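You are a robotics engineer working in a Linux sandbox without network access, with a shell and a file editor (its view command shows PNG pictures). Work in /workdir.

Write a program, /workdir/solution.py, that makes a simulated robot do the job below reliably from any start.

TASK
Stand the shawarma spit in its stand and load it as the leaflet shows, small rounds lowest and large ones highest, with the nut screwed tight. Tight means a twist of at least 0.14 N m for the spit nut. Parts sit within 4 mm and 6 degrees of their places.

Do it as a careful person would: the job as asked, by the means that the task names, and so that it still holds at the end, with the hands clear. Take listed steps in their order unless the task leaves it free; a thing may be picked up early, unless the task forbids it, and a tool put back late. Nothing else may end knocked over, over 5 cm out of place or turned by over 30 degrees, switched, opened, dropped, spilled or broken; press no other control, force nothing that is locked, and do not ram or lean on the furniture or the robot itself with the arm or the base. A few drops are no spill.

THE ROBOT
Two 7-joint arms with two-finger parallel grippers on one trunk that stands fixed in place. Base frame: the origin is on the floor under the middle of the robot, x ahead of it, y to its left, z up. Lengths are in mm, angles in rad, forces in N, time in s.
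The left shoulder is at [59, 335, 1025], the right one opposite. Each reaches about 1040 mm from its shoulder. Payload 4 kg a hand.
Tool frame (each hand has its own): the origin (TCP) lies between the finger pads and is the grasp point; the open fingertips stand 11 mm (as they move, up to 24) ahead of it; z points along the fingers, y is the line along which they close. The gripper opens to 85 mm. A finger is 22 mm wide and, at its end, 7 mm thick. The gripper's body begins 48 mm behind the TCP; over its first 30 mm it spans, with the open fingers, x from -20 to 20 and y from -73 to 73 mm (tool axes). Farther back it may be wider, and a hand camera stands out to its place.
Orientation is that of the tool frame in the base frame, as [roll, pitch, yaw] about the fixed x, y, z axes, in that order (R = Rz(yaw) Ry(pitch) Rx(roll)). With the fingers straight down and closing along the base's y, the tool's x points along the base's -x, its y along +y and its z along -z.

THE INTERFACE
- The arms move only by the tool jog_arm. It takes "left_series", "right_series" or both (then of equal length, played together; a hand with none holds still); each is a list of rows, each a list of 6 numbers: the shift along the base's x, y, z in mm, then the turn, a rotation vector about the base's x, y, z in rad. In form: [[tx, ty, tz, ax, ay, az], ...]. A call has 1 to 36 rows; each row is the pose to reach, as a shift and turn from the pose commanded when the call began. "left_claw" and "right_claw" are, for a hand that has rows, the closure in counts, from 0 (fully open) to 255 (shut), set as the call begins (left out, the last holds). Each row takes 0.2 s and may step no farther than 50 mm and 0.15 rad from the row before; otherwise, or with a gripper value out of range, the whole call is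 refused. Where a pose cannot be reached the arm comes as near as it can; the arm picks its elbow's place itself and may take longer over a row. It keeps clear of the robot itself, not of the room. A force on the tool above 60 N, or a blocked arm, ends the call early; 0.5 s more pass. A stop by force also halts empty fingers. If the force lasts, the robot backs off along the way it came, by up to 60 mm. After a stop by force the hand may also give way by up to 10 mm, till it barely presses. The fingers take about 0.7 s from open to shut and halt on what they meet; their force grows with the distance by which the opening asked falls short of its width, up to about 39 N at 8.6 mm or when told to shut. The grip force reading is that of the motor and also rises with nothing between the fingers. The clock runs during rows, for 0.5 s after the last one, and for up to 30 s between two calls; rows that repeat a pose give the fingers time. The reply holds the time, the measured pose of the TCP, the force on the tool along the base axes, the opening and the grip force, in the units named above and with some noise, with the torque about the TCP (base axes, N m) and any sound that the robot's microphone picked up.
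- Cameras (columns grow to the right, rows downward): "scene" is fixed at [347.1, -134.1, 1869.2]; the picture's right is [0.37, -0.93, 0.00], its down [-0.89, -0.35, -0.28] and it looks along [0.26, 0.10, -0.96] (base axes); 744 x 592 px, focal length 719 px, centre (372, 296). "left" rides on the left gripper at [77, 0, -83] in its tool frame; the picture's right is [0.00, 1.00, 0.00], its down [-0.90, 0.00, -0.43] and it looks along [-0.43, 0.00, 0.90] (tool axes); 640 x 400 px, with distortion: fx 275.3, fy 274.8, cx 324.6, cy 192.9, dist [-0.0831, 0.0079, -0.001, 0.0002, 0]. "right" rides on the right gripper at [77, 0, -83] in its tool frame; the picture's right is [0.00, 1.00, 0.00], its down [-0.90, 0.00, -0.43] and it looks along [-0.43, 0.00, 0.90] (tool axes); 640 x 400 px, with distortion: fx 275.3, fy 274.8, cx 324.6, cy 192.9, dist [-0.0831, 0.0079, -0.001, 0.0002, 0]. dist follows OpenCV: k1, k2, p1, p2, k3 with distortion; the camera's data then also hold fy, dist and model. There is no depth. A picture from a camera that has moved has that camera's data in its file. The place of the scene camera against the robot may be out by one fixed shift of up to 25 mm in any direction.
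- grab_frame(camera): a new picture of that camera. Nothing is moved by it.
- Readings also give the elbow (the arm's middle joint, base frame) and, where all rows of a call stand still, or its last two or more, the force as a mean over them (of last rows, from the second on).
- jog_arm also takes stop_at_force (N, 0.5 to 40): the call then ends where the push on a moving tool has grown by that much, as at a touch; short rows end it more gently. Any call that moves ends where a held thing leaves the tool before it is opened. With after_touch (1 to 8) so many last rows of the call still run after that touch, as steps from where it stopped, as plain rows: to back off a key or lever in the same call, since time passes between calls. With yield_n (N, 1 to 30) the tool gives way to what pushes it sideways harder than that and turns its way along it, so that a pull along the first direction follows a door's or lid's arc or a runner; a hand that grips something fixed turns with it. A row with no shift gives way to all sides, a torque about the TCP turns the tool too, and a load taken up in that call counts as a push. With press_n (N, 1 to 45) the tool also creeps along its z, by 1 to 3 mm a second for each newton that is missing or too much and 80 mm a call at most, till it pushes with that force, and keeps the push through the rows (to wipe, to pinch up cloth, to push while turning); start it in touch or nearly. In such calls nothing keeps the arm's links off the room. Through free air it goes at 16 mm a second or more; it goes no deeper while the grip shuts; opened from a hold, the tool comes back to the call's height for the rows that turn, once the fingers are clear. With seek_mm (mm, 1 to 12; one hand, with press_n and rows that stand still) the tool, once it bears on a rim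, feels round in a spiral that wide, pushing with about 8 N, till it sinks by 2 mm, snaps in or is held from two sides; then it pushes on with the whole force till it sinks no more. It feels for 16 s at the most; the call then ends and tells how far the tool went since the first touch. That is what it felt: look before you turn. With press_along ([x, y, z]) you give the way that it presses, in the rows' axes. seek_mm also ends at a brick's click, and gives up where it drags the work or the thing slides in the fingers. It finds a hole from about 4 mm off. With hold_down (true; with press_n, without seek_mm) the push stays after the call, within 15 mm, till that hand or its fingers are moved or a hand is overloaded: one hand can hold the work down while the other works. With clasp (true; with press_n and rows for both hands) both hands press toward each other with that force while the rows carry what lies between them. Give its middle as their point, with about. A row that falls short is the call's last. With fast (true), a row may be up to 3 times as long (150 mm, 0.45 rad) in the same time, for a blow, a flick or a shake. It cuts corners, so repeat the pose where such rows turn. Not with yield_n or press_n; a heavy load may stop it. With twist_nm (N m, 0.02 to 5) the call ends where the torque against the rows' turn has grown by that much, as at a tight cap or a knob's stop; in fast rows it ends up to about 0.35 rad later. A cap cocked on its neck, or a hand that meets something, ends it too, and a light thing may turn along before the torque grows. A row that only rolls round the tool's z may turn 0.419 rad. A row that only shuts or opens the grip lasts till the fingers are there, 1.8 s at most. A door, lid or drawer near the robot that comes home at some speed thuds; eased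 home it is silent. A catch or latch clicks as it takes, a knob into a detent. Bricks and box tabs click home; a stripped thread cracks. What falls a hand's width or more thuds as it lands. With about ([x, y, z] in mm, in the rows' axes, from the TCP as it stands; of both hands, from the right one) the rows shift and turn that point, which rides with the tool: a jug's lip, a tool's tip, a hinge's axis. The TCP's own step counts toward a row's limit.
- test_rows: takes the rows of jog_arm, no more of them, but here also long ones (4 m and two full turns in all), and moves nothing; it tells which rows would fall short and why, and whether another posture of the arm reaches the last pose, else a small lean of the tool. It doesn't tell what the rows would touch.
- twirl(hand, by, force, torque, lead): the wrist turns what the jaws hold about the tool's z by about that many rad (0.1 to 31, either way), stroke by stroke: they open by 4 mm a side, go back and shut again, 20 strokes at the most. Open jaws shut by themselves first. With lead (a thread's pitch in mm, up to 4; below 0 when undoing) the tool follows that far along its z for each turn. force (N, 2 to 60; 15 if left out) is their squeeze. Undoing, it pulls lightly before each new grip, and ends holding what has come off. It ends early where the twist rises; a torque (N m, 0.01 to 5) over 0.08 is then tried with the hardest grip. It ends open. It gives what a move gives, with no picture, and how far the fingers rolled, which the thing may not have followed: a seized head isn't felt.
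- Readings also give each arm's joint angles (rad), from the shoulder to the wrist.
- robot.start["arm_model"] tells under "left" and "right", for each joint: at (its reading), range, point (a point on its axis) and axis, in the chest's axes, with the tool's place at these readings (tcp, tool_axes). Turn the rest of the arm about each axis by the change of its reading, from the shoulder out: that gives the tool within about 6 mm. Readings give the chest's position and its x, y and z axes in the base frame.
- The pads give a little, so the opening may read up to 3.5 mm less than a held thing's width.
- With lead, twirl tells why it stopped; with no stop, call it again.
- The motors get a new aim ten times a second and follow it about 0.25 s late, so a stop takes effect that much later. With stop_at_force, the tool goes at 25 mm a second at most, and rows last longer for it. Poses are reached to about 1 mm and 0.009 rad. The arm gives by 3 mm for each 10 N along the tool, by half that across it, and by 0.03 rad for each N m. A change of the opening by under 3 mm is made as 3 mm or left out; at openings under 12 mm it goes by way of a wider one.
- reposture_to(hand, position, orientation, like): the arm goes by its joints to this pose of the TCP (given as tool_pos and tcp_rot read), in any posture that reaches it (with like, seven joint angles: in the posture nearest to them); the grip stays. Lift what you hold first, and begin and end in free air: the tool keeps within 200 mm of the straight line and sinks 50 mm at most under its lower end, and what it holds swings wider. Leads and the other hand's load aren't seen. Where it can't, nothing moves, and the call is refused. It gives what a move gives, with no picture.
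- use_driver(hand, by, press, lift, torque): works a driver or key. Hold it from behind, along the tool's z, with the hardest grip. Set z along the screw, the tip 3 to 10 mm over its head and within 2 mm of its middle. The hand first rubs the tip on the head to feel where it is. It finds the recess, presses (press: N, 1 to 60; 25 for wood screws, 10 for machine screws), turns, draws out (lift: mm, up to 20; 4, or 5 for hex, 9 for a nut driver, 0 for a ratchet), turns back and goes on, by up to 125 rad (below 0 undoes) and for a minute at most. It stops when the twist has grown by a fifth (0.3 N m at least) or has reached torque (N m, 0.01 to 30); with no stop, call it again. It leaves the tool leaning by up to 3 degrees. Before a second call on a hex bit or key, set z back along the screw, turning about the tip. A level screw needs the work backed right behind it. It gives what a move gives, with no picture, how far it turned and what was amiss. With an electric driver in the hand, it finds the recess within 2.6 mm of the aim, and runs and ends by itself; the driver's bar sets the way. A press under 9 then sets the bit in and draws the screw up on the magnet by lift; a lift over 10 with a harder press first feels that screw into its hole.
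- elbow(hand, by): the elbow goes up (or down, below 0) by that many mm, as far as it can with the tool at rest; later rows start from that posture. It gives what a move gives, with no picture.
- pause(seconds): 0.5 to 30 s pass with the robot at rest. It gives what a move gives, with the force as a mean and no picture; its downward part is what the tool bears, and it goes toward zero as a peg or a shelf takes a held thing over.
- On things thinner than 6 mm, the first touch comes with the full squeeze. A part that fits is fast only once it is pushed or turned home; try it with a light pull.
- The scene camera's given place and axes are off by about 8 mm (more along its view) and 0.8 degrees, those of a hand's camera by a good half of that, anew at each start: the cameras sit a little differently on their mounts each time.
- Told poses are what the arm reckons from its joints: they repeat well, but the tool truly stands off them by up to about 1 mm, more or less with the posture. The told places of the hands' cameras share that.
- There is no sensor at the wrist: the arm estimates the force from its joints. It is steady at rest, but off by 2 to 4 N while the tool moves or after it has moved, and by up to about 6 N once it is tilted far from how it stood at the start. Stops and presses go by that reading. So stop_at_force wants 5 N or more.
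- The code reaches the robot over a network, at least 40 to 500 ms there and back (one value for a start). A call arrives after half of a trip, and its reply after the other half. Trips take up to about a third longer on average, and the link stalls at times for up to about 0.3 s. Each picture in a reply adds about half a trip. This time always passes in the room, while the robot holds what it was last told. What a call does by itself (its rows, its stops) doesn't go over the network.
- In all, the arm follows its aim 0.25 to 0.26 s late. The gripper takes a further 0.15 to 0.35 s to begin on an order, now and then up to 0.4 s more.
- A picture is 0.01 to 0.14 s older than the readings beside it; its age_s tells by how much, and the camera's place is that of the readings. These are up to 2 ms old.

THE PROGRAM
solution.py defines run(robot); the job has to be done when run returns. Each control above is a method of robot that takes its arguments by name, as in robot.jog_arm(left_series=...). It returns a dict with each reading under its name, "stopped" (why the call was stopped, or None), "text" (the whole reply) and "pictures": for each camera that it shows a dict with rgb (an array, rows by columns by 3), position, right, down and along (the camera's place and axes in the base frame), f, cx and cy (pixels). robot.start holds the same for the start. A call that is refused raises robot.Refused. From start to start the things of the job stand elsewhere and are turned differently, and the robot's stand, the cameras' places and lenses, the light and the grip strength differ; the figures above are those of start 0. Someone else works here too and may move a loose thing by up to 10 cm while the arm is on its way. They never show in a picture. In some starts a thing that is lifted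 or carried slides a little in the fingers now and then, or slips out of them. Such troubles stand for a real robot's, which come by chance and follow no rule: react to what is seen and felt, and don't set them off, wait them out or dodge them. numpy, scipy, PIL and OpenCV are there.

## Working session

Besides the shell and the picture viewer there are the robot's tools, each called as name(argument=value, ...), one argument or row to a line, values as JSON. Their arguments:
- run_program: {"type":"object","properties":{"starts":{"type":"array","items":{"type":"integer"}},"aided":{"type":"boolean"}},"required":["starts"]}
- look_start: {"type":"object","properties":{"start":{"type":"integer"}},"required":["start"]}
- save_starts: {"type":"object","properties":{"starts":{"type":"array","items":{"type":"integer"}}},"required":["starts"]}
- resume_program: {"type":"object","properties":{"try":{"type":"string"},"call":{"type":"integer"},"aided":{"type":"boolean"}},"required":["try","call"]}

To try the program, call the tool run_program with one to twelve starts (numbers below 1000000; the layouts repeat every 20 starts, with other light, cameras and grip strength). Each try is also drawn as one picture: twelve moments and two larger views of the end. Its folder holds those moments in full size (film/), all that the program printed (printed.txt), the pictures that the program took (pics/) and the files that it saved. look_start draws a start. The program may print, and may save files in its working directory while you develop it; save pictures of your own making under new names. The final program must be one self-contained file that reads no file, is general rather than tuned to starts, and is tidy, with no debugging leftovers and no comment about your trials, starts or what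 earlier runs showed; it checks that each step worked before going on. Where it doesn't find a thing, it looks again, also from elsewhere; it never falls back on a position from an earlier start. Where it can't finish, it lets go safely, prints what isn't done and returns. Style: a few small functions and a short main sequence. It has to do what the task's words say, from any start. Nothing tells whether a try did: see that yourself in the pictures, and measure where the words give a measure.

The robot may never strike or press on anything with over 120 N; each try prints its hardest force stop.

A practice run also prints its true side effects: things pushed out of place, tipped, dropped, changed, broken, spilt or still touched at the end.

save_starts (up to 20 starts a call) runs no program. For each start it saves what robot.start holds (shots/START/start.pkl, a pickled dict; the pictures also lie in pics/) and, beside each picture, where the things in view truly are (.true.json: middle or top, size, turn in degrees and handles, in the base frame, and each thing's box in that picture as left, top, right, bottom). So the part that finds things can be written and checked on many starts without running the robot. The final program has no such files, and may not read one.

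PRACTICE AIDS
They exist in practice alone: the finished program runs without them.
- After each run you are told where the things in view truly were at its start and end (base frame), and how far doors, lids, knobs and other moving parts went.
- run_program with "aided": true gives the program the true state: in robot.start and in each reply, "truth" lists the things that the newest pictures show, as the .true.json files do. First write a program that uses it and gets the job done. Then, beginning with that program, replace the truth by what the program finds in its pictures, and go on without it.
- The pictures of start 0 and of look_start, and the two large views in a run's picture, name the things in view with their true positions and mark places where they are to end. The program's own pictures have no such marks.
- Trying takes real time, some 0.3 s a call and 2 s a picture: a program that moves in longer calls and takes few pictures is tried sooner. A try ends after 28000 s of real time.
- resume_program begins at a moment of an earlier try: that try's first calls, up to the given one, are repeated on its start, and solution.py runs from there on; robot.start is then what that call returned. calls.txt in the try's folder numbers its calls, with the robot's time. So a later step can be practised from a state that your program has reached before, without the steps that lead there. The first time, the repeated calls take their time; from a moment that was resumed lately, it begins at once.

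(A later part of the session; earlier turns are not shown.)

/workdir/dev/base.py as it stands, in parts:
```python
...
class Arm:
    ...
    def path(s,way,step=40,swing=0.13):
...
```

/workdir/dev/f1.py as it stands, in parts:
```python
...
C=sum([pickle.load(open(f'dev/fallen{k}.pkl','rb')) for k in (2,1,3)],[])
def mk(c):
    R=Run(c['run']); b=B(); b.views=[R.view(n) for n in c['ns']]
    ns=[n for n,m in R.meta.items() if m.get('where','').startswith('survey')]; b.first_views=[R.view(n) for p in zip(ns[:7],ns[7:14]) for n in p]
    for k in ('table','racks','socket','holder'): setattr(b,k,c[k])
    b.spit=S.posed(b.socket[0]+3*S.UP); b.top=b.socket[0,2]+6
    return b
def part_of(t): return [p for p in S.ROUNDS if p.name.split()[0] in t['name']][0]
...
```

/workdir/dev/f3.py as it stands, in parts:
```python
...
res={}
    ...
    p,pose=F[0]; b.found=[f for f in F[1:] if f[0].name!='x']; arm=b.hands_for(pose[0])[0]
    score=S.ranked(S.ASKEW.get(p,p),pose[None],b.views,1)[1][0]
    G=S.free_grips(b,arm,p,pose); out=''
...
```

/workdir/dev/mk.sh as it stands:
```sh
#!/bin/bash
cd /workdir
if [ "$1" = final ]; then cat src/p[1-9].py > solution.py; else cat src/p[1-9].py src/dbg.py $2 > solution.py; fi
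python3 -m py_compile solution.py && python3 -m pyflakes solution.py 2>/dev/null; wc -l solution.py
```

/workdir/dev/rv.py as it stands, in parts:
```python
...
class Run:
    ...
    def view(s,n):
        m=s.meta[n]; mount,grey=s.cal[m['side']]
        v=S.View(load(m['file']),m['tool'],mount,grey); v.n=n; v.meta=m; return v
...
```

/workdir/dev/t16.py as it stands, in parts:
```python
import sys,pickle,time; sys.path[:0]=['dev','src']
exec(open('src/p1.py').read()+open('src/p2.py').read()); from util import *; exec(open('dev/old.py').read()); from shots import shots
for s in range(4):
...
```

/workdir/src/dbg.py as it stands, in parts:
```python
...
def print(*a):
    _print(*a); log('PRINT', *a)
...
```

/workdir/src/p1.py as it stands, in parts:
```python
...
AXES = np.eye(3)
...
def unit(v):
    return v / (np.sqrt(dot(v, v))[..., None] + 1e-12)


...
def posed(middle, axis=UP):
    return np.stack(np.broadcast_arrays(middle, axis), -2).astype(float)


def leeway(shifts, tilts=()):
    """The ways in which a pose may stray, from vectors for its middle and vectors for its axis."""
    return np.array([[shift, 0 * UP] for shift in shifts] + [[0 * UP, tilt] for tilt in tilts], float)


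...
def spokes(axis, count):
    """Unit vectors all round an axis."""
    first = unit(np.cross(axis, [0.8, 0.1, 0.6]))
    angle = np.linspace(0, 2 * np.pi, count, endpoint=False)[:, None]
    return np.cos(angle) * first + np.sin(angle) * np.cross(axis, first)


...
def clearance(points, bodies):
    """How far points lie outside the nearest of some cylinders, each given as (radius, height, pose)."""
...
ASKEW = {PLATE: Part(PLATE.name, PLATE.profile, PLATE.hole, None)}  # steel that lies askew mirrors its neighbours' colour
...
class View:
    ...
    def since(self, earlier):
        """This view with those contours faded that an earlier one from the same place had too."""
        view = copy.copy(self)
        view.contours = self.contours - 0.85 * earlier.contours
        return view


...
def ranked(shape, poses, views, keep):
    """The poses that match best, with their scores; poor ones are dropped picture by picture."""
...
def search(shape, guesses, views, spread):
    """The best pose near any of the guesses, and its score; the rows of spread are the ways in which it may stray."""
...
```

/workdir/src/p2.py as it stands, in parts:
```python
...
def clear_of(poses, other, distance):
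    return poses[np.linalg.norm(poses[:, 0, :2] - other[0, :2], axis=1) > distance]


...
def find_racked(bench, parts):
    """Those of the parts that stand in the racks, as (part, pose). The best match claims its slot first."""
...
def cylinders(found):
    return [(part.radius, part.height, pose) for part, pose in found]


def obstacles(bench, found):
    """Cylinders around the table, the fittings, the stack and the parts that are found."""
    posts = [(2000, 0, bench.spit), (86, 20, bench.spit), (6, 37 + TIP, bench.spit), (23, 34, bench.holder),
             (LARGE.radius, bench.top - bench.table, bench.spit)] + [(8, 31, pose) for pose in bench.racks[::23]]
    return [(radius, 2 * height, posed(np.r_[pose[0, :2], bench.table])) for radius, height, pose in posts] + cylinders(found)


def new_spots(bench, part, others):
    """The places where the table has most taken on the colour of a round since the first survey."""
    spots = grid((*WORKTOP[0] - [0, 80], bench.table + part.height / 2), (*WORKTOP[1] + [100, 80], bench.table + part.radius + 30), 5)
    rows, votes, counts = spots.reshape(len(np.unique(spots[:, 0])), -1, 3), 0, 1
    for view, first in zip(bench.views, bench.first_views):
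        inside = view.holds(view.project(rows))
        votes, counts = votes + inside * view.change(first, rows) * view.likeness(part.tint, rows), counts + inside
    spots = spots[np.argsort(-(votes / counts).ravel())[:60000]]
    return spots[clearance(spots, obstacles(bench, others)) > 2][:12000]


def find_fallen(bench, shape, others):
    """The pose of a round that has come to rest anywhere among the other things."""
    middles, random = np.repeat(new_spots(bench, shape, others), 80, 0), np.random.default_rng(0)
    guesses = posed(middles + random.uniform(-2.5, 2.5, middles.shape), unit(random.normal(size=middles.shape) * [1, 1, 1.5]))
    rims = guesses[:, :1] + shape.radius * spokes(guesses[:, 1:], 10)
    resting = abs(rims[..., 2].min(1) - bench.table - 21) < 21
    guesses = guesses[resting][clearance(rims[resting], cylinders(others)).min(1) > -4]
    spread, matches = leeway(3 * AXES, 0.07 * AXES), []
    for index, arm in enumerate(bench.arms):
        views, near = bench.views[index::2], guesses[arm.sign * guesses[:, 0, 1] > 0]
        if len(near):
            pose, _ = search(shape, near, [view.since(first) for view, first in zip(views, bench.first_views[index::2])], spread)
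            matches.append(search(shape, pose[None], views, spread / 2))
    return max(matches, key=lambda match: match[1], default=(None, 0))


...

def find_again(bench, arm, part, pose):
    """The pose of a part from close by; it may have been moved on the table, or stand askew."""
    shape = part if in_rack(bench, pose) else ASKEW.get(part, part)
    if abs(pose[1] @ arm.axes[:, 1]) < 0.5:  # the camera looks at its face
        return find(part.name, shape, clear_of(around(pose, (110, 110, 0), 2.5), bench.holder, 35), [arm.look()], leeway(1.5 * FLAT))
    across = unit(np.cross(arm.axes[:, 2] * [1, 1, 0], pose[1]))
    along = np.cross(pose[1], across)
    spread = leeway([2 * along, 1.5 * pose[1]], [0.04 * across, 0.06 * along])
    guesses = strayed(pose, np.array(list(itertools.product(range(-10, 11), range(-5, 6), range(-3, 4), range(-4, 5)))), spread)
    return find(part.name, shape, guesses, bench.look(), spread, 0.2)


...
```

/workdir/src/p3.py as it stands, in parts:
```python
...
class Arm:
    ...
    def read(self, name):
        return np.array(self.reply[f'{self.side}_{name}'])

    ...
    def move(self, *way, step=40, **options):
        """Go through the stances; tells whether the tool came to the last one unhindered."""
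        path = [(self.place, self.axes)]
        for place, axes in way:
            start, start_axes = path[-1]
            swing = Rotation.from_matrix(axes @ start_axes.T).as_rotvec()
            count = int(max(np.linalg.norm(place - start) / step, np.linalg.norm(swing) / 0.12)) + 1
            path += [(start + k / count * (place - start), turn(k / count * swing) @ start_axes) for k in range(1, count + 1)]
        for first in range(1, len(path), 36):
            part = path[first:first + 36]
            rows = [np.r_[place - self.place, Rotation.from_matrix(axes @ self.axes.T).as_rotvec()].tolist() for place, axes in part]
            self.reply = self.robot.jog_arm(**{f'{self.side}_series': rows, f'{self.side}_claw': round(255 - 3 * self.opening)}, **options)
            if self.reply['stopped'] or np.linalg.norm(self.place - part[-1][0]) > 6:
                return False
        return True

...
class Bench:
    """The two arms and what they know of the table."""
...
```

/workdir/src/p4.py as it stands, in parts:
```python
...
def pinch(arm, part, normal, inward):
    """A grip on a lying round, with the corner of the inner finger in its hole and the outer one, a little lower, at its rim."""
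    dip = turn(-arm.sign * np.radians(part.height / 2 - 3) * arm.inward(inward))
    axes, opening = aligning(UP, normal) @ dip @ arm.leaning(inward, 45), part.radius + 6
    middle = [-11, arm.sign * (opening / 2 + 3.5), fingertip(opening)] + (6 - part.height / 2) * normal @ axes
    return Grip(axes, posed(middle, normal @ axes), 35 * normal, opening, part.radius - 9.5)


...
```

```bash
cd /workdir; for s in 4 5 6 7; do echo == $s; grep -E 'PRINT|FALLEN|GRIP|LOADED' runs/031_start$s/log.txt | cut -c1-170; done
```

```text
== 4
LOADED 0 foot plate
PRINT DROP 1 small round 150
FALLEN small round [738.7 284.7 790.7] [ 0. -1. -0.] true ([740.0, 285.0, 789.0], 90) rack
LOADED 1 small round
PRINT the small round is not to be seen
FALLEN small round [685.1   7.7 800.5] [ 0.34 -0.88 -0.33] true ([689.0, 1.0, 793.0], 0) 
GRIP face [ 0.49  0.46 -0.74] [0.8  0.09 0.59] room 5 of 4
PRINT the small round is not to be seen
FALLEN small round [688.    0.9 794.4] [ 0.03 -0.06 -1.  ] true ([689.0, 1.0, 793.0], 0) 
GRIP pinch [ 0.1  -0.74 -0.66] [ 0.15 -0.65  0.75] room -7 of 3
PRINT the way to the small round is blocked
FALLEN small round [684.4   8.6 803.2] [-0.34  0.88  0.32] true ([689.0, 1.0, 793.0], 0) 
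GRIP face [ 0.5   0.46 -0.74] [0.8 0.1 0.6] room 5 of 5
PRINT the small round is not to be seen
FALLEN small round [685.7   4.7 799.8] [ 0.37 -0.75 -0.55] true ([689.0, 1.0, 793.0], 0) 
GRIP pinch [ 0.09 -0.99  0.12] [-0.34  0.09  0.94] room -8 of 1
PRINT the small round is not to be seen
FALLEN small round [687.1   2.1 796.3] [ 0.26 -0.76 -0.6 ] true ([689.0, 1.0, 793.0], 0) 
PRINT giving up - not done: 13
== 5
LOADED 0 foot plate
PRINT DROP 1 small round 118
FALLEN small round [ 753.2 -384.4  817.5] [ 0.1   0.98 -0.19] true ([760.0, -286.0, 789.0], 90) 
GRIP face [ 0.84 -0.19 -0.51] [0.54 0.11 0.84] room 1 of 20
PRINT the small round is not on the stack
FALLEN small round [767.6 295.  785.6] [ 0.01 -0.89 -0.46] true ([769.0, 296.0, 787.0], 117) 
GRIP face [ 0.88  0.22 -0.42] [ 0.48 -0.4   0.78] room 8 of 22
LOADED 1 small round
LOADED 2 small round
LOADED 3 fat round
LOADED 4 medium round
PRINT DROP 5 medium round 89
FALLEN medium round [ 642.  -111.5  760.3] [ 0.11  0.28 -0.95] true ([642.0, -110.0, 759.0], 166) 
GRIP pinch [ 0.37  0.8  -0.46] [0.31 0.36 0.88] room 8 of 17
LOADED 5 medium round
PRINT the medium round is not to be seen
FALLEN medium round [804.8 -84.7 757.5] [ 0.02 -0.15 -0.99] true ([806.0, -82.0, 756.0], 170) 
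GRIP pinch [ 0.53  0.38 -0.76] [0.56 0.52 0.65] room 8 of 11
LOADED 6 medium round
PRINT DROP 7 fat round 88
FALLEN fat round [777.9 192.6 793.7] [-0.01  1.    0.  ] true ([779.0, 194.0, 795.0], 90) rack
LOADED 7 fat round
PRINT DROP 8 large round 133
FALLEN large round [ 804.3 -189.4  772.9] [-0.39 -0.01 -0.92] true ([806.0, -188.0, 771.0], 24) 
GRIP pinch [ 0.36  0.17 -0.92] [0.92 0.08 0.37] room 9 of 13
LOADED 8 large round
LOADED 9 large round
PRINT DROP 10 large round 189
FALLEN large round [819.2 108.4 763.5] [ 0.19 -0.18  0.96] true ([820.0, 109.0, 764.0], 163) 
GRIP pinch [ 0.43 -0.25 -0.87] [ 0.76 -0.42  0.5 ] room 10 of 11
PRINT the way of the large round is blocked
FALLEN large round [820.7 110.8 763.7] [-0.19  0.19 -0.96] true ([822.0, 111.0, 765.0], 163) 
GRIP pinch [ 0.54 -0.02 -0.84] [ 0.83 -0.19  0.53] room 11 of 11
PRINT the way of the large round is blocked
FALLEN large round [825.3 110.8 762.7] [-0.19  0.18 -0.97] true ([826.0, 111.0, 764.0], 163) 
GRIP pinch [ 0.5  -0.14 -0.85] [ 0.8  -0.31  0.52] room 11 of 11
PRINT the large round slipped out of the fingers
FALLEN large round [831.  114.  762.5] [ 0.24 -0.08  0.97] true ([832.0, 115.0, 763.0], 164) 
GRIP pinch [ 0.5  -0.1  -0.86] [ 0.85 -0.13  0.51] room 12 of 11
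LOADED 10 large round
== 6
LOADED 0 foot plate
PRINT DROP 1 small round 92
FALLEN small round [750.9 266.  804.2] [ 0.02 -0.83 -0.55] true ([752.0, 267.0, 801.0], 122) 
GRIP face [ 1.    0.02 -0.01] [ 0.02 -0.55  0.84] room 1 of 25
LOADED 1 small round
LOADED 2 small round
PRINT DROP 3 fat round 84
FALLEN fat round [ 762.  -318.9  778.8] [-0.07 -0.01  1.  ] true ([764.0, -319.0, 777.0], 0) 
GRIP pinch [ 0.62 -0.41 -0.67] [ 0.46 -0.5   0.73] room -1 of 19
LOADED 3 fat round
PRINT DROP 4 medium round 162
FALLEN medium round [ 748.7 -363.5  779.2] [-0.05  0.03  1.  ] true ([748.0, -366.0, 792.0], 162) 
GRIP pinch [ 0.72  0.15 -0.68] [0.67 0.1  0.74] room 9 of 18
LOADED 4 medium round
LOADED 5 medium round
LOADED 6 medium round
LOADED 7 fat round
PRINT DROP 8 large round 172
FALLEN large round [ 839.1 -228.7  764.1] [-0.23 -0.   -0.97] true ([840.0, -228.0, 763.0], 164) 
GRIP pinch [ 0.46  0.29 -0.84] [0.83 0.2  0.53] room 13 of 14
LOADED 8 large round
LOADED 9 large round
PRINT DROP 10 large round 175
FALLEN large round [750.7 109.9 775.3] [ 0.02  0.08 -1.  ] true ([751.0, 109.0, 774.0], 7) 
GRIP pinch [ 0.7  -0.11 -0.7 ] [ 0.69 -0.13  0.71] room 6 of 14
LOADED 10 large round
== 7
LOADED 0 foot plate
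LOADED 1 small round
PRINT DROP 2 small round 100
FALLEN small round [688.1   1.8 797.1] [ 0.24 -0.74 -0.63] true ([689.0, -1.0, 793.0], 0) 
GRIP pinch [ 0.16 -0.98  0.1 ] [-0.08  0.09  0.99] room -8 of 2
PRINT the left hand did not get where it was to go
FALLEN small round [688.6   0.1 793.1] [-0.05  0.06  1.  ] true ([689.0, -1.0, 793.0], 0) 
GRIP pinch [-0.02 -0.75 -0.66] [ 0.02 -0.66  0.75] room -8 of 1
PRINT the way to the small round is blocked
FALLEN small round [688.    1.1 794.7] [-0.03  0.06  1.  ] true ([689.0, -1.0, 793.0], 0) 
GRIP pinch [ 0.1  -0.75 -0.66] [ 0.15 -0.65  0.75] room -7 of 2
PRINT the way to the small round is blocked
FALLEN small round [688.1   1.2 793.9] [-0.04  0.07  1.  ] true ([689.0, 0.0, 793.0], 0) 
GRIP pinch [-0.02 -0.75 -0.66] [ 0.02 -0.66  0.75] room -7 of 2
PRINT the way to the small round is blocked
FALLEN small round [688.    0.8 794.1] [ 0.04 -0.04 -1.  ] true ([689.0, -1.0, 793.0], 0) 
PRINT giving up - not done: 13
```

```bash
cd /workdir; for s in 4 5 7; do echo == $s; awk '/PRINT DROP/{c++} c==1 && /found|see|FALLEN/{print} /FALLEN/{if(c==1) exit}' runs/031_start$s/log.txt | grep -v -E 'onion|tomato|collar|nut' | cut -c1-190; done
```

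```text
== 4
     see on_stack:540       small round [689.5  -1.3 780.4] [0. 0. 1.] score 0.01 [103, 120] 0.5s true [740.0, 285.0, 789.0] tilt 90 err [ -50.5 -286.3   -8.6]
     found fat round [ 759.7 -332.6  793.7] [0. 1. 0.]
     found large round [ 759.4 -239.9  808.7] [0. 1. 0.]
     found small round [741.9 285.2 788.7] [0. 1. 0.]
     found small round [ 758.6 -286.5  788.7] [0. 1. 0.]
     found medium round [759.1 239.2 798.7] [0. 1. 0.]
     found large round [759.  147.1 808.7] [0. 1. 0.]
     found medium round [ 759.9 -148.2  798.7] [0. 1. 0.]
     found large round [759.1 331.4 808.7] [0. 1. 0.]
     found medium round [ 759.9 -378.6  798.7] [0. 1. 0.]
     found fat round [757.9 193.1 793.7] [0. 1. 0.]
     see find_fallen:490    small round [734.  285.8 791.1] [ 0.04 -1.   -0.05] score 0.27 [103, 105] 3.5s true [740.0, 285.0, 789.0] tilt 90 err [-6.   0.8  2.1]
     see find_fallen:491    small round [738.7 284.7 790.7] [ 0. -1. -0.] score 0.70 [103, 105] 0.3s true [740.0, 285.0, 789.0] tilt 90 err [-1.3 -0.3  1.7]
     see find_fallen:490    small round [ 758.2 -286.4  792. ] [ 0.01 -1.   -0.  ] score 0.16 [120, 122] 4.9s true [760.0, -286.0, 789.0] tilt 90 err [-1.8 -0.4  3. ]
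     see find_fallen:491    small round [ 758.6 -286.4  794.5] [ 0.   -1.    0.01] score 0.69 [120, 122] 0.2s true [760.0, -286.0, 789.0] tilt 90 err [-1.4 -0.4  5.5]
FALLEN small round [738.7 284.7 790.7] [ 0. -1. -0.] true ([740.0, 285.0, 789.0], 90) rack
== 5
     see on_stack:540       small round [689.7  -1.6 779.9] [0. 0. 1.] score 0.01 [101, 118] 0.6s true [760.0, -286.0, 789.0] tilt 90 err [-70.3 284.4  -9.1]
     found large round [ 760.2 -241.3  808.2] [0. 1. 0.]
     found fat round [ 759.4 -333.8  793.2] [0. 1. 0.]
     found small round [ 758.5 -287.9  788.2] [0. 1. 0.]
     found medium round [758.9 238.8 798.2] [0. 1. 0.]
     found large round [760.3 339.5 808.2] [0. 1. 0.]
     found medium round [ 760.8 -148.6  798.2] [0. 1. 0.]
     found large round [759.3 146.8 808.2] [0. 1. 0.]
     found medium round [ 760.  -379.9  798.2] [0. 1. 0.]
     found fat round [758.5 192.8 793.2] [0. 1. 0.]
     found small round [764.6 283.2 788.2] [0. 1. 0.]
     see find_fallen:490    small round [767.4 295.  786.4] [ 0.   -0.89 -0.45] score 0.45 [101, 103] 10.4s true [769.0, 296.0, 787.0] tilt 117 err [-1.6 -1.  -0.6]
     see find_fallen:491    small round [767.3 295.  786.5] [ 0.   -0.89 -0.45] score 0.51 [101, 103] 0.3s true [769.0, 296.0, 787.0] tilt 117 err [-1.7 -1.  -0.5]
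     see find_fallen:490    small round [ 755.6 -384.   815.2] [ 0.07  0.98 -0.16] score 0.13 [118, 120] 2.5s true [760.0, -286.0, 789.0] tilt 90 err [ -4.4 -98.   26.2]
     see find_fallen:491    small round [ 753.2 -384.4  817.5] [ 0.1   0.98 -0.19] score 0.55 [118, 120] 0.2s true [760.0, -286.0, 789.0] tilt 90 err [ -6.8 -98.4  28.5]
FALLEN small round [ 753.2 -384.4  817.5] [ 0.1   0.98 -0.19] true ([760.0, -286.0, 789.0], 90) 
== 7
     see on_stack:540       small round [688.2   0.8 796.1] [0. 0. 1.] score 0.75 [124, 141] 0.6s true [689.0, -1.0, 793.0] tilt 0 err [-0.8  1.8  3.1]
     found fat round [ 758.8 -330.8  794.1] [0. 1. 0.]
     found large round [ 759.1 -239.2  809.1] [0. 1. 0.]
     found medium round [759.8 239.9 799.1] [0. 1. 0.]
     found large round [759.2 148.2 809.1] [0. 1. 0.]
     found medium round [ 758.6 -377.   799.1] [0. 1. 0.]
     found medium round [ 759.4 -146.9  799.1] [0. 1. 0.]
     found large round [762.2 341.4 809.1] [0. 1. 0.]
     found fat round [758.5 194.2 794.1] [0. 1. 0.]
     see find_fallen:490    small round [688.3   1.7 797.5] [ 0.25 -0.72 -0.65] score 0.59 [124, 126] 6.2s true [689.0, -1.0, 793.0] tilt 0 err [-0.7  2.7  4.5]
     see find_fallen:491    small round [688.1   1.8 797.1] [ 0.24 -0.74 -0.63] score 0.69 [124, 126] 0.4s true [689.0, -1.0, 793.0] tilt 0 err [-0.9  2.8  4.1]
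     see find_fallen:490    small round [685.6  -5.6 799.5] [-0.27 -0.92  0.3 ] score 0.50 [141, 143] 3.5s true [689.0, -1.0, 793.0] tilt 0 err [-3.4 -4.6  6.5]
     see find_fallen:491    small round [685.7  -4.8 798.3] [-0.26 -0.9   0.34] score 0.62 [141, 143] 0.4s true [689.0, -1.0, 793.0] tilt 0 err [-3.3 -3.8  5.3]
FALLEN small round [688.1   1.8 797.1] [ 0.24 -0.74 -0.63] true ([689.0, -1.0, 793.0], 0) 
```

```bash
cd /workdir; awk '/PRINT DROP 10/{c=1} c' runs/031_start5/log.txt | grep -v -E 'survey|found|reposture|find_parts|home' | cut -c1-230 | awk '/GRIP/{g++} g>=1' | head -75
```

```text
GRIP pinch [ 0.43 -0.25 -0.87] [ 0.76 -0.42  0.5 ] room 10 of 11
 703 1396.5 jog retrieve:902           l [ 846.1  135.5 1050.8] F [-0. -0. -2.] w 84.8 0.0 q [ 0.1  1.1 -1.2  0.3  1.   1.4  0.2] 
 704 1398.5 jog take:866               l [846.2 133.8 817.1] F [1. 1. 0.] w 68.9 0.1 q [-0.1  1.3 -1.1  0.9  1.1  0.9 -0.1] 
     see find_again:509     large round [819.3 109.2 763.5] [ 0.19 -0.18  0.96] score 0.49 [705] 0.1s true [820.0, 109.0, 764.0] tilt 163 err [-0.7  0.2 -0.5]
 706 1400.2 jog take:874               l [846.  133.8 817.4] F [ 1.  0. -0.] w 68.9 0.0 q [-0.1  1.3 -1.1  0.9  1.1  0.9 -0.1] 
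 707 1401.0 jog take:874               l [845.7 134.9 818.6] F [ 1. -1. -1.] w 68.9 0.1 q [-0.1  1.3 -1.1  0.9  1.1  0.9 -0.1] 
 708 1403.0 jog take:875               l [839.5 141.2 785.9] F [ 3. -1.  2.] w 69.2 1.0 q [-0.2  1.3 -1.   0.9  1.1  0.8 -0.2] 
 709 1404.3 jog take:877               l [839.5 140.6 788.4] F [ 3. -2.  3.] w 55.7 13.0 q [-0.2  1.3 -1.   0.9  1.1  0.8 -0.2] 
 710 1405.2 jog retrieve:905           l [838.9 142.  790.1] F [ 0.  1. -1.] w 55.2 11.1 q [-0.2  1.3 -1.1  0.9  1.2  0.8 -0.2] 
PRINT the way of the large round is blocked
 711 1406.0 jog put_back:642           l [840.4 140.  789.6] F [ 2.  1. -3.] w 55.2 10.7 q [-0.2  1.3 -1.1  0.9  1.1  0.8 -0.2] 
 712 1407.2 jog put_back:644           l [840.4 140.4 791.2] F [ 1. -0. -2.] w 68.0 0.0 q [-0.2  1.3 -1.1  0.9  1.1  0.8 -0.2] 
 713 1408.5 jog put_back:644           l [820.2 151.6 829.9] F [ 0.  0. -2.] w 68.0 0.1 q [-0.2  1.2 -1.1  1.   1.1  0.8 -0.2] 
     see on_stack:540       large round [687.5  -0.6 906.8] [0. 0. 1.] score 0.51 [717, 734] 0.7s true [689.0, 1.0, 905.0] tilt 0 err [-1.5 -1.6  1.8]
     see find_fallen:490    large round [820.7 110.8 763.6] [-0.19  0.19 -0.96] score 0.74 [717, 719] 9.2s true [822.0, 111.0, 765.0] tilt 163 err [-1.3 -0.2 -1.4]
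     see find_fallen:491    large round [820.7 110.8 763.7] [-0.19  0.19 -0.96] score 0.76 [717, 719] 0.3s true [822.0, 111.0, 765.0] tilt 163 err [-1.3 -0.2 -1.3]
     see find_fallen:490    large round [750.9  -5.3 826.5] [ 0.2  -0.85 -0.49] score 0.25 [734, 736] 2.4s true [689.0, 1.0, 891.0] tilt 0 err [ 61.9  -6.3 -64.5]
     see find_fallen:491    large round [754.2  -5.3 828.9] [ 0.21 -0.86 -0.48] score 0.21 [734, 736] 0.2s true [689.0, 1.0, 891.0] tilt 0 err [ 65.2  -6.3 -62.1]
FALLEN large round [820.7 110.8 763.7] [-0.19  0.19 -0.96] true ([822.0, 111.0, 765.0], 163) 
GRIP pinch [ 0.54 -0.02 -0.84] [ 0.83 -0.19  0.53] room 11 of 11
 749 1500.8 jog retrieve:902           l [ 834.6  138.4 1050. ] F [-0. -0. -1.] w 84.8 0.0 q [ 0.2  0.9 -0.5  0.6  0.6  1.1 -0.3] 
 750 1502.9 jog take:866               l [833.7 139.3 822. ] F [ 1. -0. -1.] w 68.9 0.2 q [ 0.2  1.1 -0.3  1.   0.8  0.6 -0.6] 
     see find_again:509     large round [820.7 111.3 763.7] [-0.19  0.19 -0.96] score 0.60 [751] 0.1s true [822.0, 111.0, 765.0] tilt 163 err [-1.3  0.3 -1.3]
 752 1503.9 jog take:874               l [834.5 139.5 821.5] F [ 2.  0. -1.] w 68.9 0.1 q [ 0.2  1.1 -0.3  1.   0.8  0.6 -0.6] 
 753 1505.8 jog take:875               l [828.2 145.9 789.5] F [ 2. -0.  1.] w 69.2 0.3 q [ 0.2  1.1 -0.3  1.1  0.8  0.5 -0.6] 
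 754 1507.0 jog take:877               l [829.  145.7 791.3] F [ 1. -1.  5.] w 56.0 14.4 q [ 0.2  1.1 -0.3  1.1  0.8  0.5 -0.6] 
 755 1507.9 jog retrieve:905           l [826.8 148.  793.6] F [ 1. -0. -2.] w 55.7 11.8 q [ 0.2  1.1 -0.3  1.1  0.8  0.5 -0.6] 
PRINT the way of the large round is blocked
 756 1508.7 jog put_back:642           l [829.9 145.6 792.8] F [ 1.  0. -3.] w 55.7 11.7 q [ 0.2  1.1 -0.3  1.1  0.8  0.5 -0.6] 
 757 1509.8 jog put_back:644           l [830.6 144.4 793.9] F [ 2. -0. -1.] w 68.3 0.1 q [ 0.2  1.1 -0.3  1.1  0.8  0.5 -0.6] 
 758 1511.1 jog put_back:644           l [805.7 145.5 831. ] F [ 1.  0. -0.] w 68.3 0.0 q [ 0.1  1.  -0.3  1.2  0.8  0.5 -0.7] 
     see on_stack:540       large round [687.3  -0.7 906.7] [0. 0. 1.] score 0.47 [762, 779] 0.6s true [689.0, 1.0, 905.0] tilt 0 err [-1.7 -1.7  1.7]
     see find_fallen:490    large round [825.4 110.7 762.6] [-0.19  0.18 -0.97] score 0.72 [762, 764] 9.6s true [826.0, 111.0, 764.0] tilt 163 err [-0.6 -0.3 -1.4]
     see find_fallen:491    large round [825.3 110.8 762.7] [-0.19  0.18 -0.97] score 0.75 [762, 764] 0.3s true [826.0, 111.0, 764.0] tilt 163 err [-0.7 -0.2 -1.3]
     see find_fallen:490    large round [762.5  -0.6 820. ] [ 0.24 -0.86 -0.46] score 0.25 [779, 781] 2.2s true [689.0, 1.0, 891.0] tilt 0 err [ 73.5  -1.6 -71. ]
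     see find_fallen:491    large round [760.8   0.1 819.1] [ 0.26 -0.86 -0.45] score 0.22 [779, 781] 0.3s true [689.0, 1.0, 891.0] tilt 0 err [ 71.8  -0.9 -71.9]
FALLEN large round [825.3 110.8 762.7] [-0.19  0.18 -0.97] true ([826.0, 111.0, 764.0], 163) 
GRIP pinch [ 0.5  -0.14 -0.85] [ 0.8  -0.31  0.52] room 11 of 11
 794 1602.6 jog retrieve:902           l [ 844.5  138.8 1050. ] F [ 1.  0. -0.] w 85.1 0.1 q [ 0.1  1.  -0.8  0.5  0.7  1.2 -0.1] 
 795 1604.5 jog take:866               l [845.5 138.6 819.1] F [ 2.  0. -0.] w 68.3 0.0 q [-0.   1.2 -0.7  1.   0.9  0.7 -0.3] 
     see find_again:509     large round [825.  111.7 762.7] [-0.19  0.18 -0.97] score 0.51 [796] 0.1s true [826.0, 111.0, 764.0] tilt 163 err [-1.   0.7 -1.3]
 797 1605.5 jog take:874               l [845.2 139.7 818.9] F [ 1.  0. -1.] w 68.3 0.1 q [-0.   1.2 -0.7  1.   0.9  0.7 -0.3] 
 798 1607.5 jog take:875               l [838.8 145.8 787.1] F [ 1. -1.  1.] w 68.3 0.7 q [-0.   1.2 -0.6  1.   0.9  0.6 -0.4] 
 799 1608.8 jog take:877               l [838.6 145.5 788.6] F [ 2. -1.  4.] w 55.7 9.8 q [-0.   1.2 -0.6  1.   0.9  0.6 -0.4] 
 800 1609.8 jog retrieve:905           l [837.7 146.  791.1] F [ 1. -0. -3.] w 55.2 8.0 q [-0.   1.2 -0.6  1.   0.9  0.6 -0.4] 
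 801 1611.3 jog retrieve:905           l [839.4 145.5 805. ] F [ 0.  0. -4.] w 54.3 6.9 q [-0.   1.2 -0.7  1.   0.9  0.6 -0.4] 
PRINT the large round slipped out of the fingers
 802 1612.6 jog put_back:644           l [839.  145.3 804.5] F [ 1.  1. -2.] w 66.4 0.0 q [-0.   1.2 -0.7  1.   0.9  0.6 -0.4] 
 803 1614.0 jog put_back:644           l [816.6 152.9 844. ] F [ 1.  0. -0.] w 66.4 0.1 q [-0.1  1.1 -0.7  1.1  0.9  0.6 -0.4] 
     see on_stack:540       large round [687.3  -0.9 906.6] [0. 0. 1.] score 0.52 [807, 824] 0.6s true [689.0, 1.0, 905.0] tilt 0 err [-1.7 -1.9  1.6]
     see find_fallen:490    large round [831.1 113.9 762.2] [ 0.24 -0.08  0.97] score 0.78 [807, 809] 7.7s true [832.0, 115.0, 763.0] tilt 164 err [-0.9 -1.1 -0.8]
     see find_fallen:491    large round [831.  114.  762.5] [ 0.24 -0.08  0.97] score 0.76 [807, 809] 0.3s true [832.0, 115.0, 763.0] tilt 164 err [-1.  -1.  -0.5]
     see find_fallen:490    large round [757.1   2.2 814.9] [ 0.28 -0.85 -0.45] score 0.25 [824, 826] 2.5s true [689.0, 1.0, 891.0] tilt 0 err [ 68.1   1.2 -76.1]
     see find_fallen:491    large round [756.8   1.2 816.7] [ 0.28 -0.85 -0.44] score 0.20 [824, 826] 0.3s true [689.0, 1.0, 891.0] tilt 0 err [ 67.8   0.2 -74.3]
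FALLEN large round [831.  114.  762.5] [ 0.24 -0.08  0.97] true ([832.0, 115.0, 763.0], 164) 
GRIP pinch [ 0.5  -0.1  -0.86] [ 0.85 -0.13  0.51] room 12 of 11
 841 1702.5 jog retrieve:902           l [ 847.   148.5 1049.6] F [ 0. -0. -1.] w 85.1 0.1 q [ 0.1  1.  -0.7  0.5  0.7  1.2 -0.3] 
 842 1704.6 jog take:866               l [846.7 148.1 816.6] F [ 0.  1. -1.] w 68.3 0.1 q [ 0.   1.1 -0.6  1.   0.8  0.7 -0.5] 
     see find_again:509     large round [831.1 114.8 762.5] [ 0.24 -0.08  0.97] score 0.53 [843] 0.1s true [832.0, 115.0, 763.0] tilt 164 err [-0.9 -0.2 -0.5]
 844 1705.6 jog take:874               l [847.4 149.5 816.6] F [ 1.  0. -2.] w 68.3 0.2 q [ 0.   1.1 -0.6  1.   0.8  0.7 -0.5] 
 845 1707.5 jog take:875               l [839.  152.5 784.4] F [ 4. -0.  2.] w 68.3 0.9 q [ 0.   1.2 -0.5  1.   0.8  0.6 -0.6] 
 846 1708.7 jog take:877               l [838.5 151.3 786.5] F [ 2. -1.  4.] w 56.3 14.2 q [ 0.   1.2 -0.5  1.   0.8  0.6 -0.6] 
 847 1709.8 jog retrieve:905           l [837.3 152.7 788.8] F [ 0. -1. -2.] w 55.7 11.2 q [ 0.   1.2 -0.5  1.   0.8  0.6 -0.6] 
 848 1710.9 jog retrieve:905           l [839.6 151.4 802.1] F [ 2.  1. -4.] w 55.7 11.1 q [ 0.   1.1 -0.5  1.   0.8  0.6 -0.6] 
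 849 1715.2 jog hand_over:888          l [ 839.6  151.3 1087.7] F [ 1.  0. -2.] w 55.7 10.9 q [ 0.1  1.  -0.7  0.4  0.7  1.3 -0.2] 
 850 1719.3 jog hand_over:888          l [ 748.4  -81.3 1084.1] F [ 2.  1. -4.] w 55.7 10.9 q [ 0.1  0.9 -1.   0.9  0.6  0.9  0.1] 
 851 1723.6 jog take:866               r [ 629.1 -174.8 1062. ] F [-0.  1.  2.] w 31.6 0.0 q [ 0.1  0.6  0.2  2.3  0.7 -1.5  1.3] 
     see find_again:514     large round [ 724.6 -107.8 1059.3] [ 0.05 -0.    1.  ] score 0.50 [852, 853] 0.3s true [724.0, -108.0, 1061.0] tilt 178 err [ 0.6  0.2 -1.7]
 854 1724.9 jog take:874               r [ 633.  -171.2 1062.4] F [0. 2. 1.] w 31.6 0.0 q [ 0.1  0.6  0.2  2.3  0.7 -1.5  1.3] 
 855 1725.7 jog take:874               r [ 633.3 -172.4 1063.5] F [-3.  4.  2.] w 31.6 0.1 q [ 0.1  0.6  0.2  2.3  0.7 -1.5  1.3] 
 856 1728.4 jog take:875               r [ 673.5 -143.3 1061.6] F [-4.  3.  3.] w 31.6 0.2 q [ 0.2  0.7  0.2  2.2  0.6 -1.4  1.3] 
 857 1730.3 jog take:877               r [ 673.  -143.9 1060.9] F [-6.  2.  2.] w 13.2 20.4 q [ 0.2  0.7  0.2  2.2  0.6 -1.4  1.3] 
 858 1732.0 jog hand_over:891          l [ 748.5  -80.5 1084.3] F [ 2. -0. -1.] w 60.8 0.0 q [ 0.1  0.9 -1.   0.9  0.6  0.9  0.1] 
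 859 1733.4 jog hand_over:891          l [ 747.4  -81.6 1134.1] F [ 2.  1. -3.] w 60.8 0.0 q [ 0.1  0.9 -1.   0.7  0.6  1.   0.2] 
 862 1741.8 jog bring:919              r [ 674.4 -143.9 1112. ] F [-0.  3. -0.] w 13.2 21.1 q [ 0.2  0.5  0.2  2.1  0.7 -1.2  1.2] 
```

```bash
cd /workdir; python3 - <<'E'
p='src/p2.py'; s=open(p).read()
a=s.index('def find_fallen'); b=s.index('def find_again')
s=s[:a]+'''def possible(bench, part, poses, others):
    """Those poses in which a round rests on the table or on a fitting, and clear of the other parts."""
    poses = clear_of(poses, bench.spit, 45)
    out = part.radius * spokes(poses[:, 1:], 10)
    resting = abs((poses[:, :1] + out)[..., 2].min(1) - bench.table - 21) < 23
    return poses[resting][clearance((poses[:, :1] + 0.85 * out)[resting], cylinders(others)).min(1) > -2]


def find_fallen(bench, part, others):
    """The best match for a round that has come to rest anywhere among the other things, as (score, pose)."""
    shape, random = ASKEW.get(part, part), np.random.default_rng(0)
    middles = np.repeat(new_spots(bench, shape, others), 80, 0)
    guesses = posed(middles + random.uniform(-2.5, 2.5, middles.shape), unit(random.normal(size=middles.shape) * [1, 1, 1.5]))
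    guesses, spread, matches = possible(bench, part, guesses, others), leeway(3 * AXES, 0.07 * AXES), [(0, None)]
    for index, arm in enumerate(bench.arms):
        views, near = bench.views[index::2], guesses[arm.sign * guesses[:, 0, 1] > 0]
        if len(near):
            pose, novelty = search(shape, near, [view.since(first) for view, first in zip(views, bench.first_views[index::2])], spread)
            pose, score = search(shape, pose[None], views, spread / 2)
            matches += [(min(novelty, score), pose) for pose in possible(bench, part, pose[None], others)]
    return max(matches, key=lambda match: match[0])


def with_fallen(bench, parts, found):
    """What is found, headed by the next round wherever it has fallen; the poorest match of its kind is in doubt."""
    doubtful = [pose for part, pose in found if part is parts[0]][parts.count(parts[0]) - 1:]
    others = [(part, pose) for part, pose in found if not any(pose is each for each in doubtful)]
    score, pose = find_fallen(bench, parts[0], others)
    return [(parts[0], pose)] + others if score > 0.27 else found


'''+s[b:]
s=s.replace("""    spots = spots[np.argsort(-(votes / counts).ravel())[:60000]]
    return spots[clearance(spots, obstacles(bench, others)) > 2][:12000]""","""    spots = clear_of(posed(spots[np.argsort(-(votes / counts).ravel())[:60000]]), bench.spit, 45)[:, 0]
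    return spots[clearance(spots, obstacles(bench, others)) > 2][:12000]""")
open(p,'w').write(s)
p='src/p3.py'; s=open(p).read()
s=s.replace("np.linalg.norm(self.place - part[-1][0]) > 6","np.linalg.norm(self.place - part[-1][0]) > 9")
open(p,'w').write(s)
p='src/p4.py'; s=open(p).read()
s=s.replace("35 * normal, opening, part.radius - 9.5)","35 * normal, opening, part.radius - part.hole - part.height + part.squeeze)")
open(p,'w').write(s)
p='dev/f3.py'; s=open(p).read()
s=s.replace("res={}","res={}; _ff=S.find_fallen\ndef ff(*a):\n    r=_ff(*a); res['s']=r[0]; return r\nS.find_fallen=ff\nS.log=lambda *a:None")
s=s.replace("score=S.ranked(S.ASKEW.get(p,p),pose[None],b.views,1)[1][0]","score=res['s']")
open(p,'w').write(s)
E
dev/mk.sh; (timeout 570 python3 dev/f3.py 0 > /tmp/f3_0.txt 2>&1 &) ; timeout 570 python3 dev/f3.py 1 > /tmp/f3_1.txt 2>&1; sleep 5; sort -n /tmp/f3_0.txt /tmp/f3_1.txt | cut -c1-98
```

```text
1144 solution.py
0 fat r [753.0, -327.0, 793.0] 40 | fat r [0.5 0.1 2.3] tilt 39 sc 0.50 25+0s n25  [face z [10 -2 
1 large [555.0, 227.0, 756.0] 9 | large [-0.2  1.5  1.9] tilt 7 sc 0.75 23+0s n24  [pinch z [ 7  1
2 small [773.0, 305.0, 801.0] 58 | small [-193.1  -50.7  -16.9] tilt 60 sc 0.42 21+0s n27  [face z
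3 mediu [783.0, -69.0, 760.0] 15 | mediu [-0.3  0.5  0.8] tilt 13 sc 0.77 20+0s n13  [pinch z [ 5 
4 fat r [573.0, 153.0, 764.0] 157 | fat r [-0.6  1.6  1. ] tilt 20 sc 0.69 26+0s n23  [pinch z [ 9
5 fat r [751.0, -340.0, 791.0] 63 | fat r [-178.6  494.6  -26.1] tilt 20 sc 0.52 25+0s n23  [pinch
6 mediu [748.0, -444.0, 750.0] 4 | mediu [0.2 2.3 3.3] tilt 2 sc 0.78 21+0s n20  [pinch z [ 7  3 -
7 large [802.0, 23.0, 761.0] 166 | large [-1.7  1.7  1.1] tilt 12 sc 0.81 22+0s n9  [pinch z [ 5 -
8 fat r [755.0, -327.0, 793.0] 40 | fat r [-1.7  0.   1.1] tilt 39 sc 0.48 26+0s n25  [face z [10 
9 large [627.0, 281.0, 747.0] 180 | large [-0.7  1.1  1.8] tilt 2 sc 0.80 22+0s n25  [pinch z [ 5 
10 large [802.0, 52.0, 759.0] 168 | large [-1.2  1.3  2.4] tilt 11 sc 0.82 19+0s n10  [pinch z [ 6
11 fat r [653.0, 296.0, 747.0] 0 | fat r [-1.1  0.3  0.9] tilt 2 sc 0.72 25+0s n23  [pinch z [ 7 -
12 foot  [731.0, -215.0, 802.0] 123 | foot  [-87.6 509.9 -26.4] tilt 25 sc 0.52 18+0s n23  [pinch 
13 small [752.0, 267.0, 802.0] 121 | small [-0.2 -1.  -0.7] tilt 57 sc 0.55 19+0s n25  [face z [10
14 mediu [883.0, -200.0, 747.0] 180 | mediu [-1.2  0.1  0.8] tilt 3 sc 0.66 22+0s n11  [pinch z [ 
15 fat r [756.0, -310.0, 806.0] 58 | fat r [-1.5  0.5  2.8] tilt 58 sc 0.55 22+0s n23  [face z [10
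16 large [736.0, 132.0, 774.0] 28 | large [-0.4  1.7  1.7] tilt 26 sc 0.72 21+0s n22  [pinch z [ 7
17 small [759.0, 309.0, 811.0] 66 | small [-2.7 -1.2 -1.2] tilt 66 sc 0.51 21+0s n24  [face z [10 
18 fat r [677.0, 209.0, 759.0] 8 | fat r [-1.1 -0.1  1.2] tilt 10 sc 0.66 24+0s n19  [pinch z [ 7 
19 fat r [676.0, -320.0, 757.0] 13 | fat r [-0.1 -1.2  2.5] tilt 13 sc 0.62 24+0s n21  [pinch z [ 
20 foot  [751.0, -190.0, 777.0] 135 | foot  [-1.5  1.9  1.8] tilt 46 sc 0.51 20+0s n20  [face z [ 
21 small [761.0, 296.0, 787.0] 117 | small [0.6 1.4 3.4] tilt 63 sc 0.35 20+0s n22  [face z [ 9  2
22 small [760.0, -287.0, 792.0] 156 | small [-1.6  0.7 -1.2] tilt 20 sc 0.55 20+0s n21  [pinch z [
23 fat r [779.0, 163.0, 795.0] 100 | fat r [-0.6  1.7  3.1] tilt 80 sc 0.61 23+0s n14  [face z [ 9
24 small [818.0, -60.0, 747.0] 0 | small [-1.8  0.3 -0.2] tilt 3 sc 0.68 23+0s n11  [pinch z [ 7 -
25 mediu [746.0, 245.0, 797.0] 46 | mediu [  80.8 -291.8  -36.2] tilt 4 sc 0.52 20+0s n11  [pinch 
26 mediu [829.0, -46.0, 761.0] 0 | mediu [-2.  -0.2 -0.5] tilt 3 sc 0.70 21+0s n11  [pinch z [ 7  
27 large [749.0, 73.0, 766.0] 167 | large [-1.5  2.1  1.5] tilt 13 sc 0.82 23+0s n14  [pinch z [ 5
28 mediu [856.0, -532.0, 747.0] 180 | mediu [-1.3  0.8  1. ] tilt 2 sc 0.76 22+0s n9  [pinch z [ 7
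29 large [748.0, 90.0, 772.0] 174 | large [-0.6  2.5 -0. ] tilt 4 sc 0.80 23+0s n18  [pinch z [ 7 
30 small [766.0, 305.0, 801.0] 59 | small [-1.6 -1.9 -1.4] tilt 61 sc 0.49 23+0s n26  [face z [10 
31 fat r [782.0, -331.0, 792.0] 129 | fat r [-3.2  0.1  1.6] tilt 50 sc 0.70 28+1s n22  [face z [1
32 fat r [785.0, -330.0, 792.0] 127 | large [-25.2  91.1  17.5] tilt 90 sc 0.00 30+1s n15  [face z
33 fat r [801.0, -336.0, 789.0] 141 | fat r [-2.2 -0.6 -0.4] tilt 38 sc 0.77 31+1s n22  [pinch z [
34 large [840.0, 97.0, 788.0] 145 | large [  7.9 -47.9 -42.5] tilt 2 sc 0.79 29+0s n12  [pinch z [
35 foot  [747.0, -195.0, 779.0] 37 | foot  [-0.3  0.1  2.1] tilt 39 sc 0.52 25+0s n20  [face z [ 9
36 foot  [769.0, -197.0, 778.0] 42 | foot  [0.2 1.6 1.7] tilt 44 sc 0.46 26+0s n24  [face z [ 9 -2
37 foot  [758.0, -227.0, 787.0] 103 | fat r [   0.3 -104.5    6.1] tilt 90 sc 0.19 24+0s n18  [fac
```

```bash
cd /workdir; cat > dev/f9.py <<'E'
import sys; sys.path.insert(0,'dev')
from f1 import *
class Rob: start={}
c=C[32]; b0=mk(c); t=c['t']; part=part_of(t); b=S.Bench(Rob())
for k in ('table','racks','socket','holder','views','first_views'): setattr(b,k,getattr(b0,k))
for u in c['all']:
    if 'round' in u['name'] or 'plate' in u['name']: print(u['name'],u['centre'],u['tilt'])
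for p,pose in S.find_racked(b,S.ROUNDS): print(p.name,pose[0].round(0),S.ranked(p,pose[None],b.views,1)[1].round(2))
E
python3 dev/f9.py; dev/mk.sh dev dev/n12.py
```

```text
foot plate [760.0, -193.0, 787.0] 90
small chicken round [761.0, 285.0, 789.0] 90
small chicken round [760.0, -286.0, 789.0] 90
fat round [757.0, 195.0, 794.0] 90
medium chicken round [759.0, 240.0, 799.0] 90
medium chicken round [760.0, -149.0, 799.0] 90
medium chicken round [758.0, -381.0, 799.0] 95
fat round [785.0, -330.0, 792.0] 127
large chicken round [761.0, 337.0, 809.0] 84
large chicken round [760.0, 147.0, 809.0] 90
large chicken round [762.0, -240.0, 809.0] 90
large round [ 760. -239.  810.] [0.6]
small round [ 758. -286.  790.] [0.6]
small round [761. 285. 790.] [0.5]
medium round [760. 240. 800.] [0.5]
medium round [ 755. -382.  800.] [0.5]
large round [761. 147. 810.] [0.5]
large round [764. 340. 810.] [0.4]
medium round [ 758. -148.  800.] [0.4]
fat round [ 782. -343.  794.] [0.3]
fat round [757. 196. 794.] [0.3]
foot plate [ 760. -193.  788.] [0.2]
1188 solution.py
```

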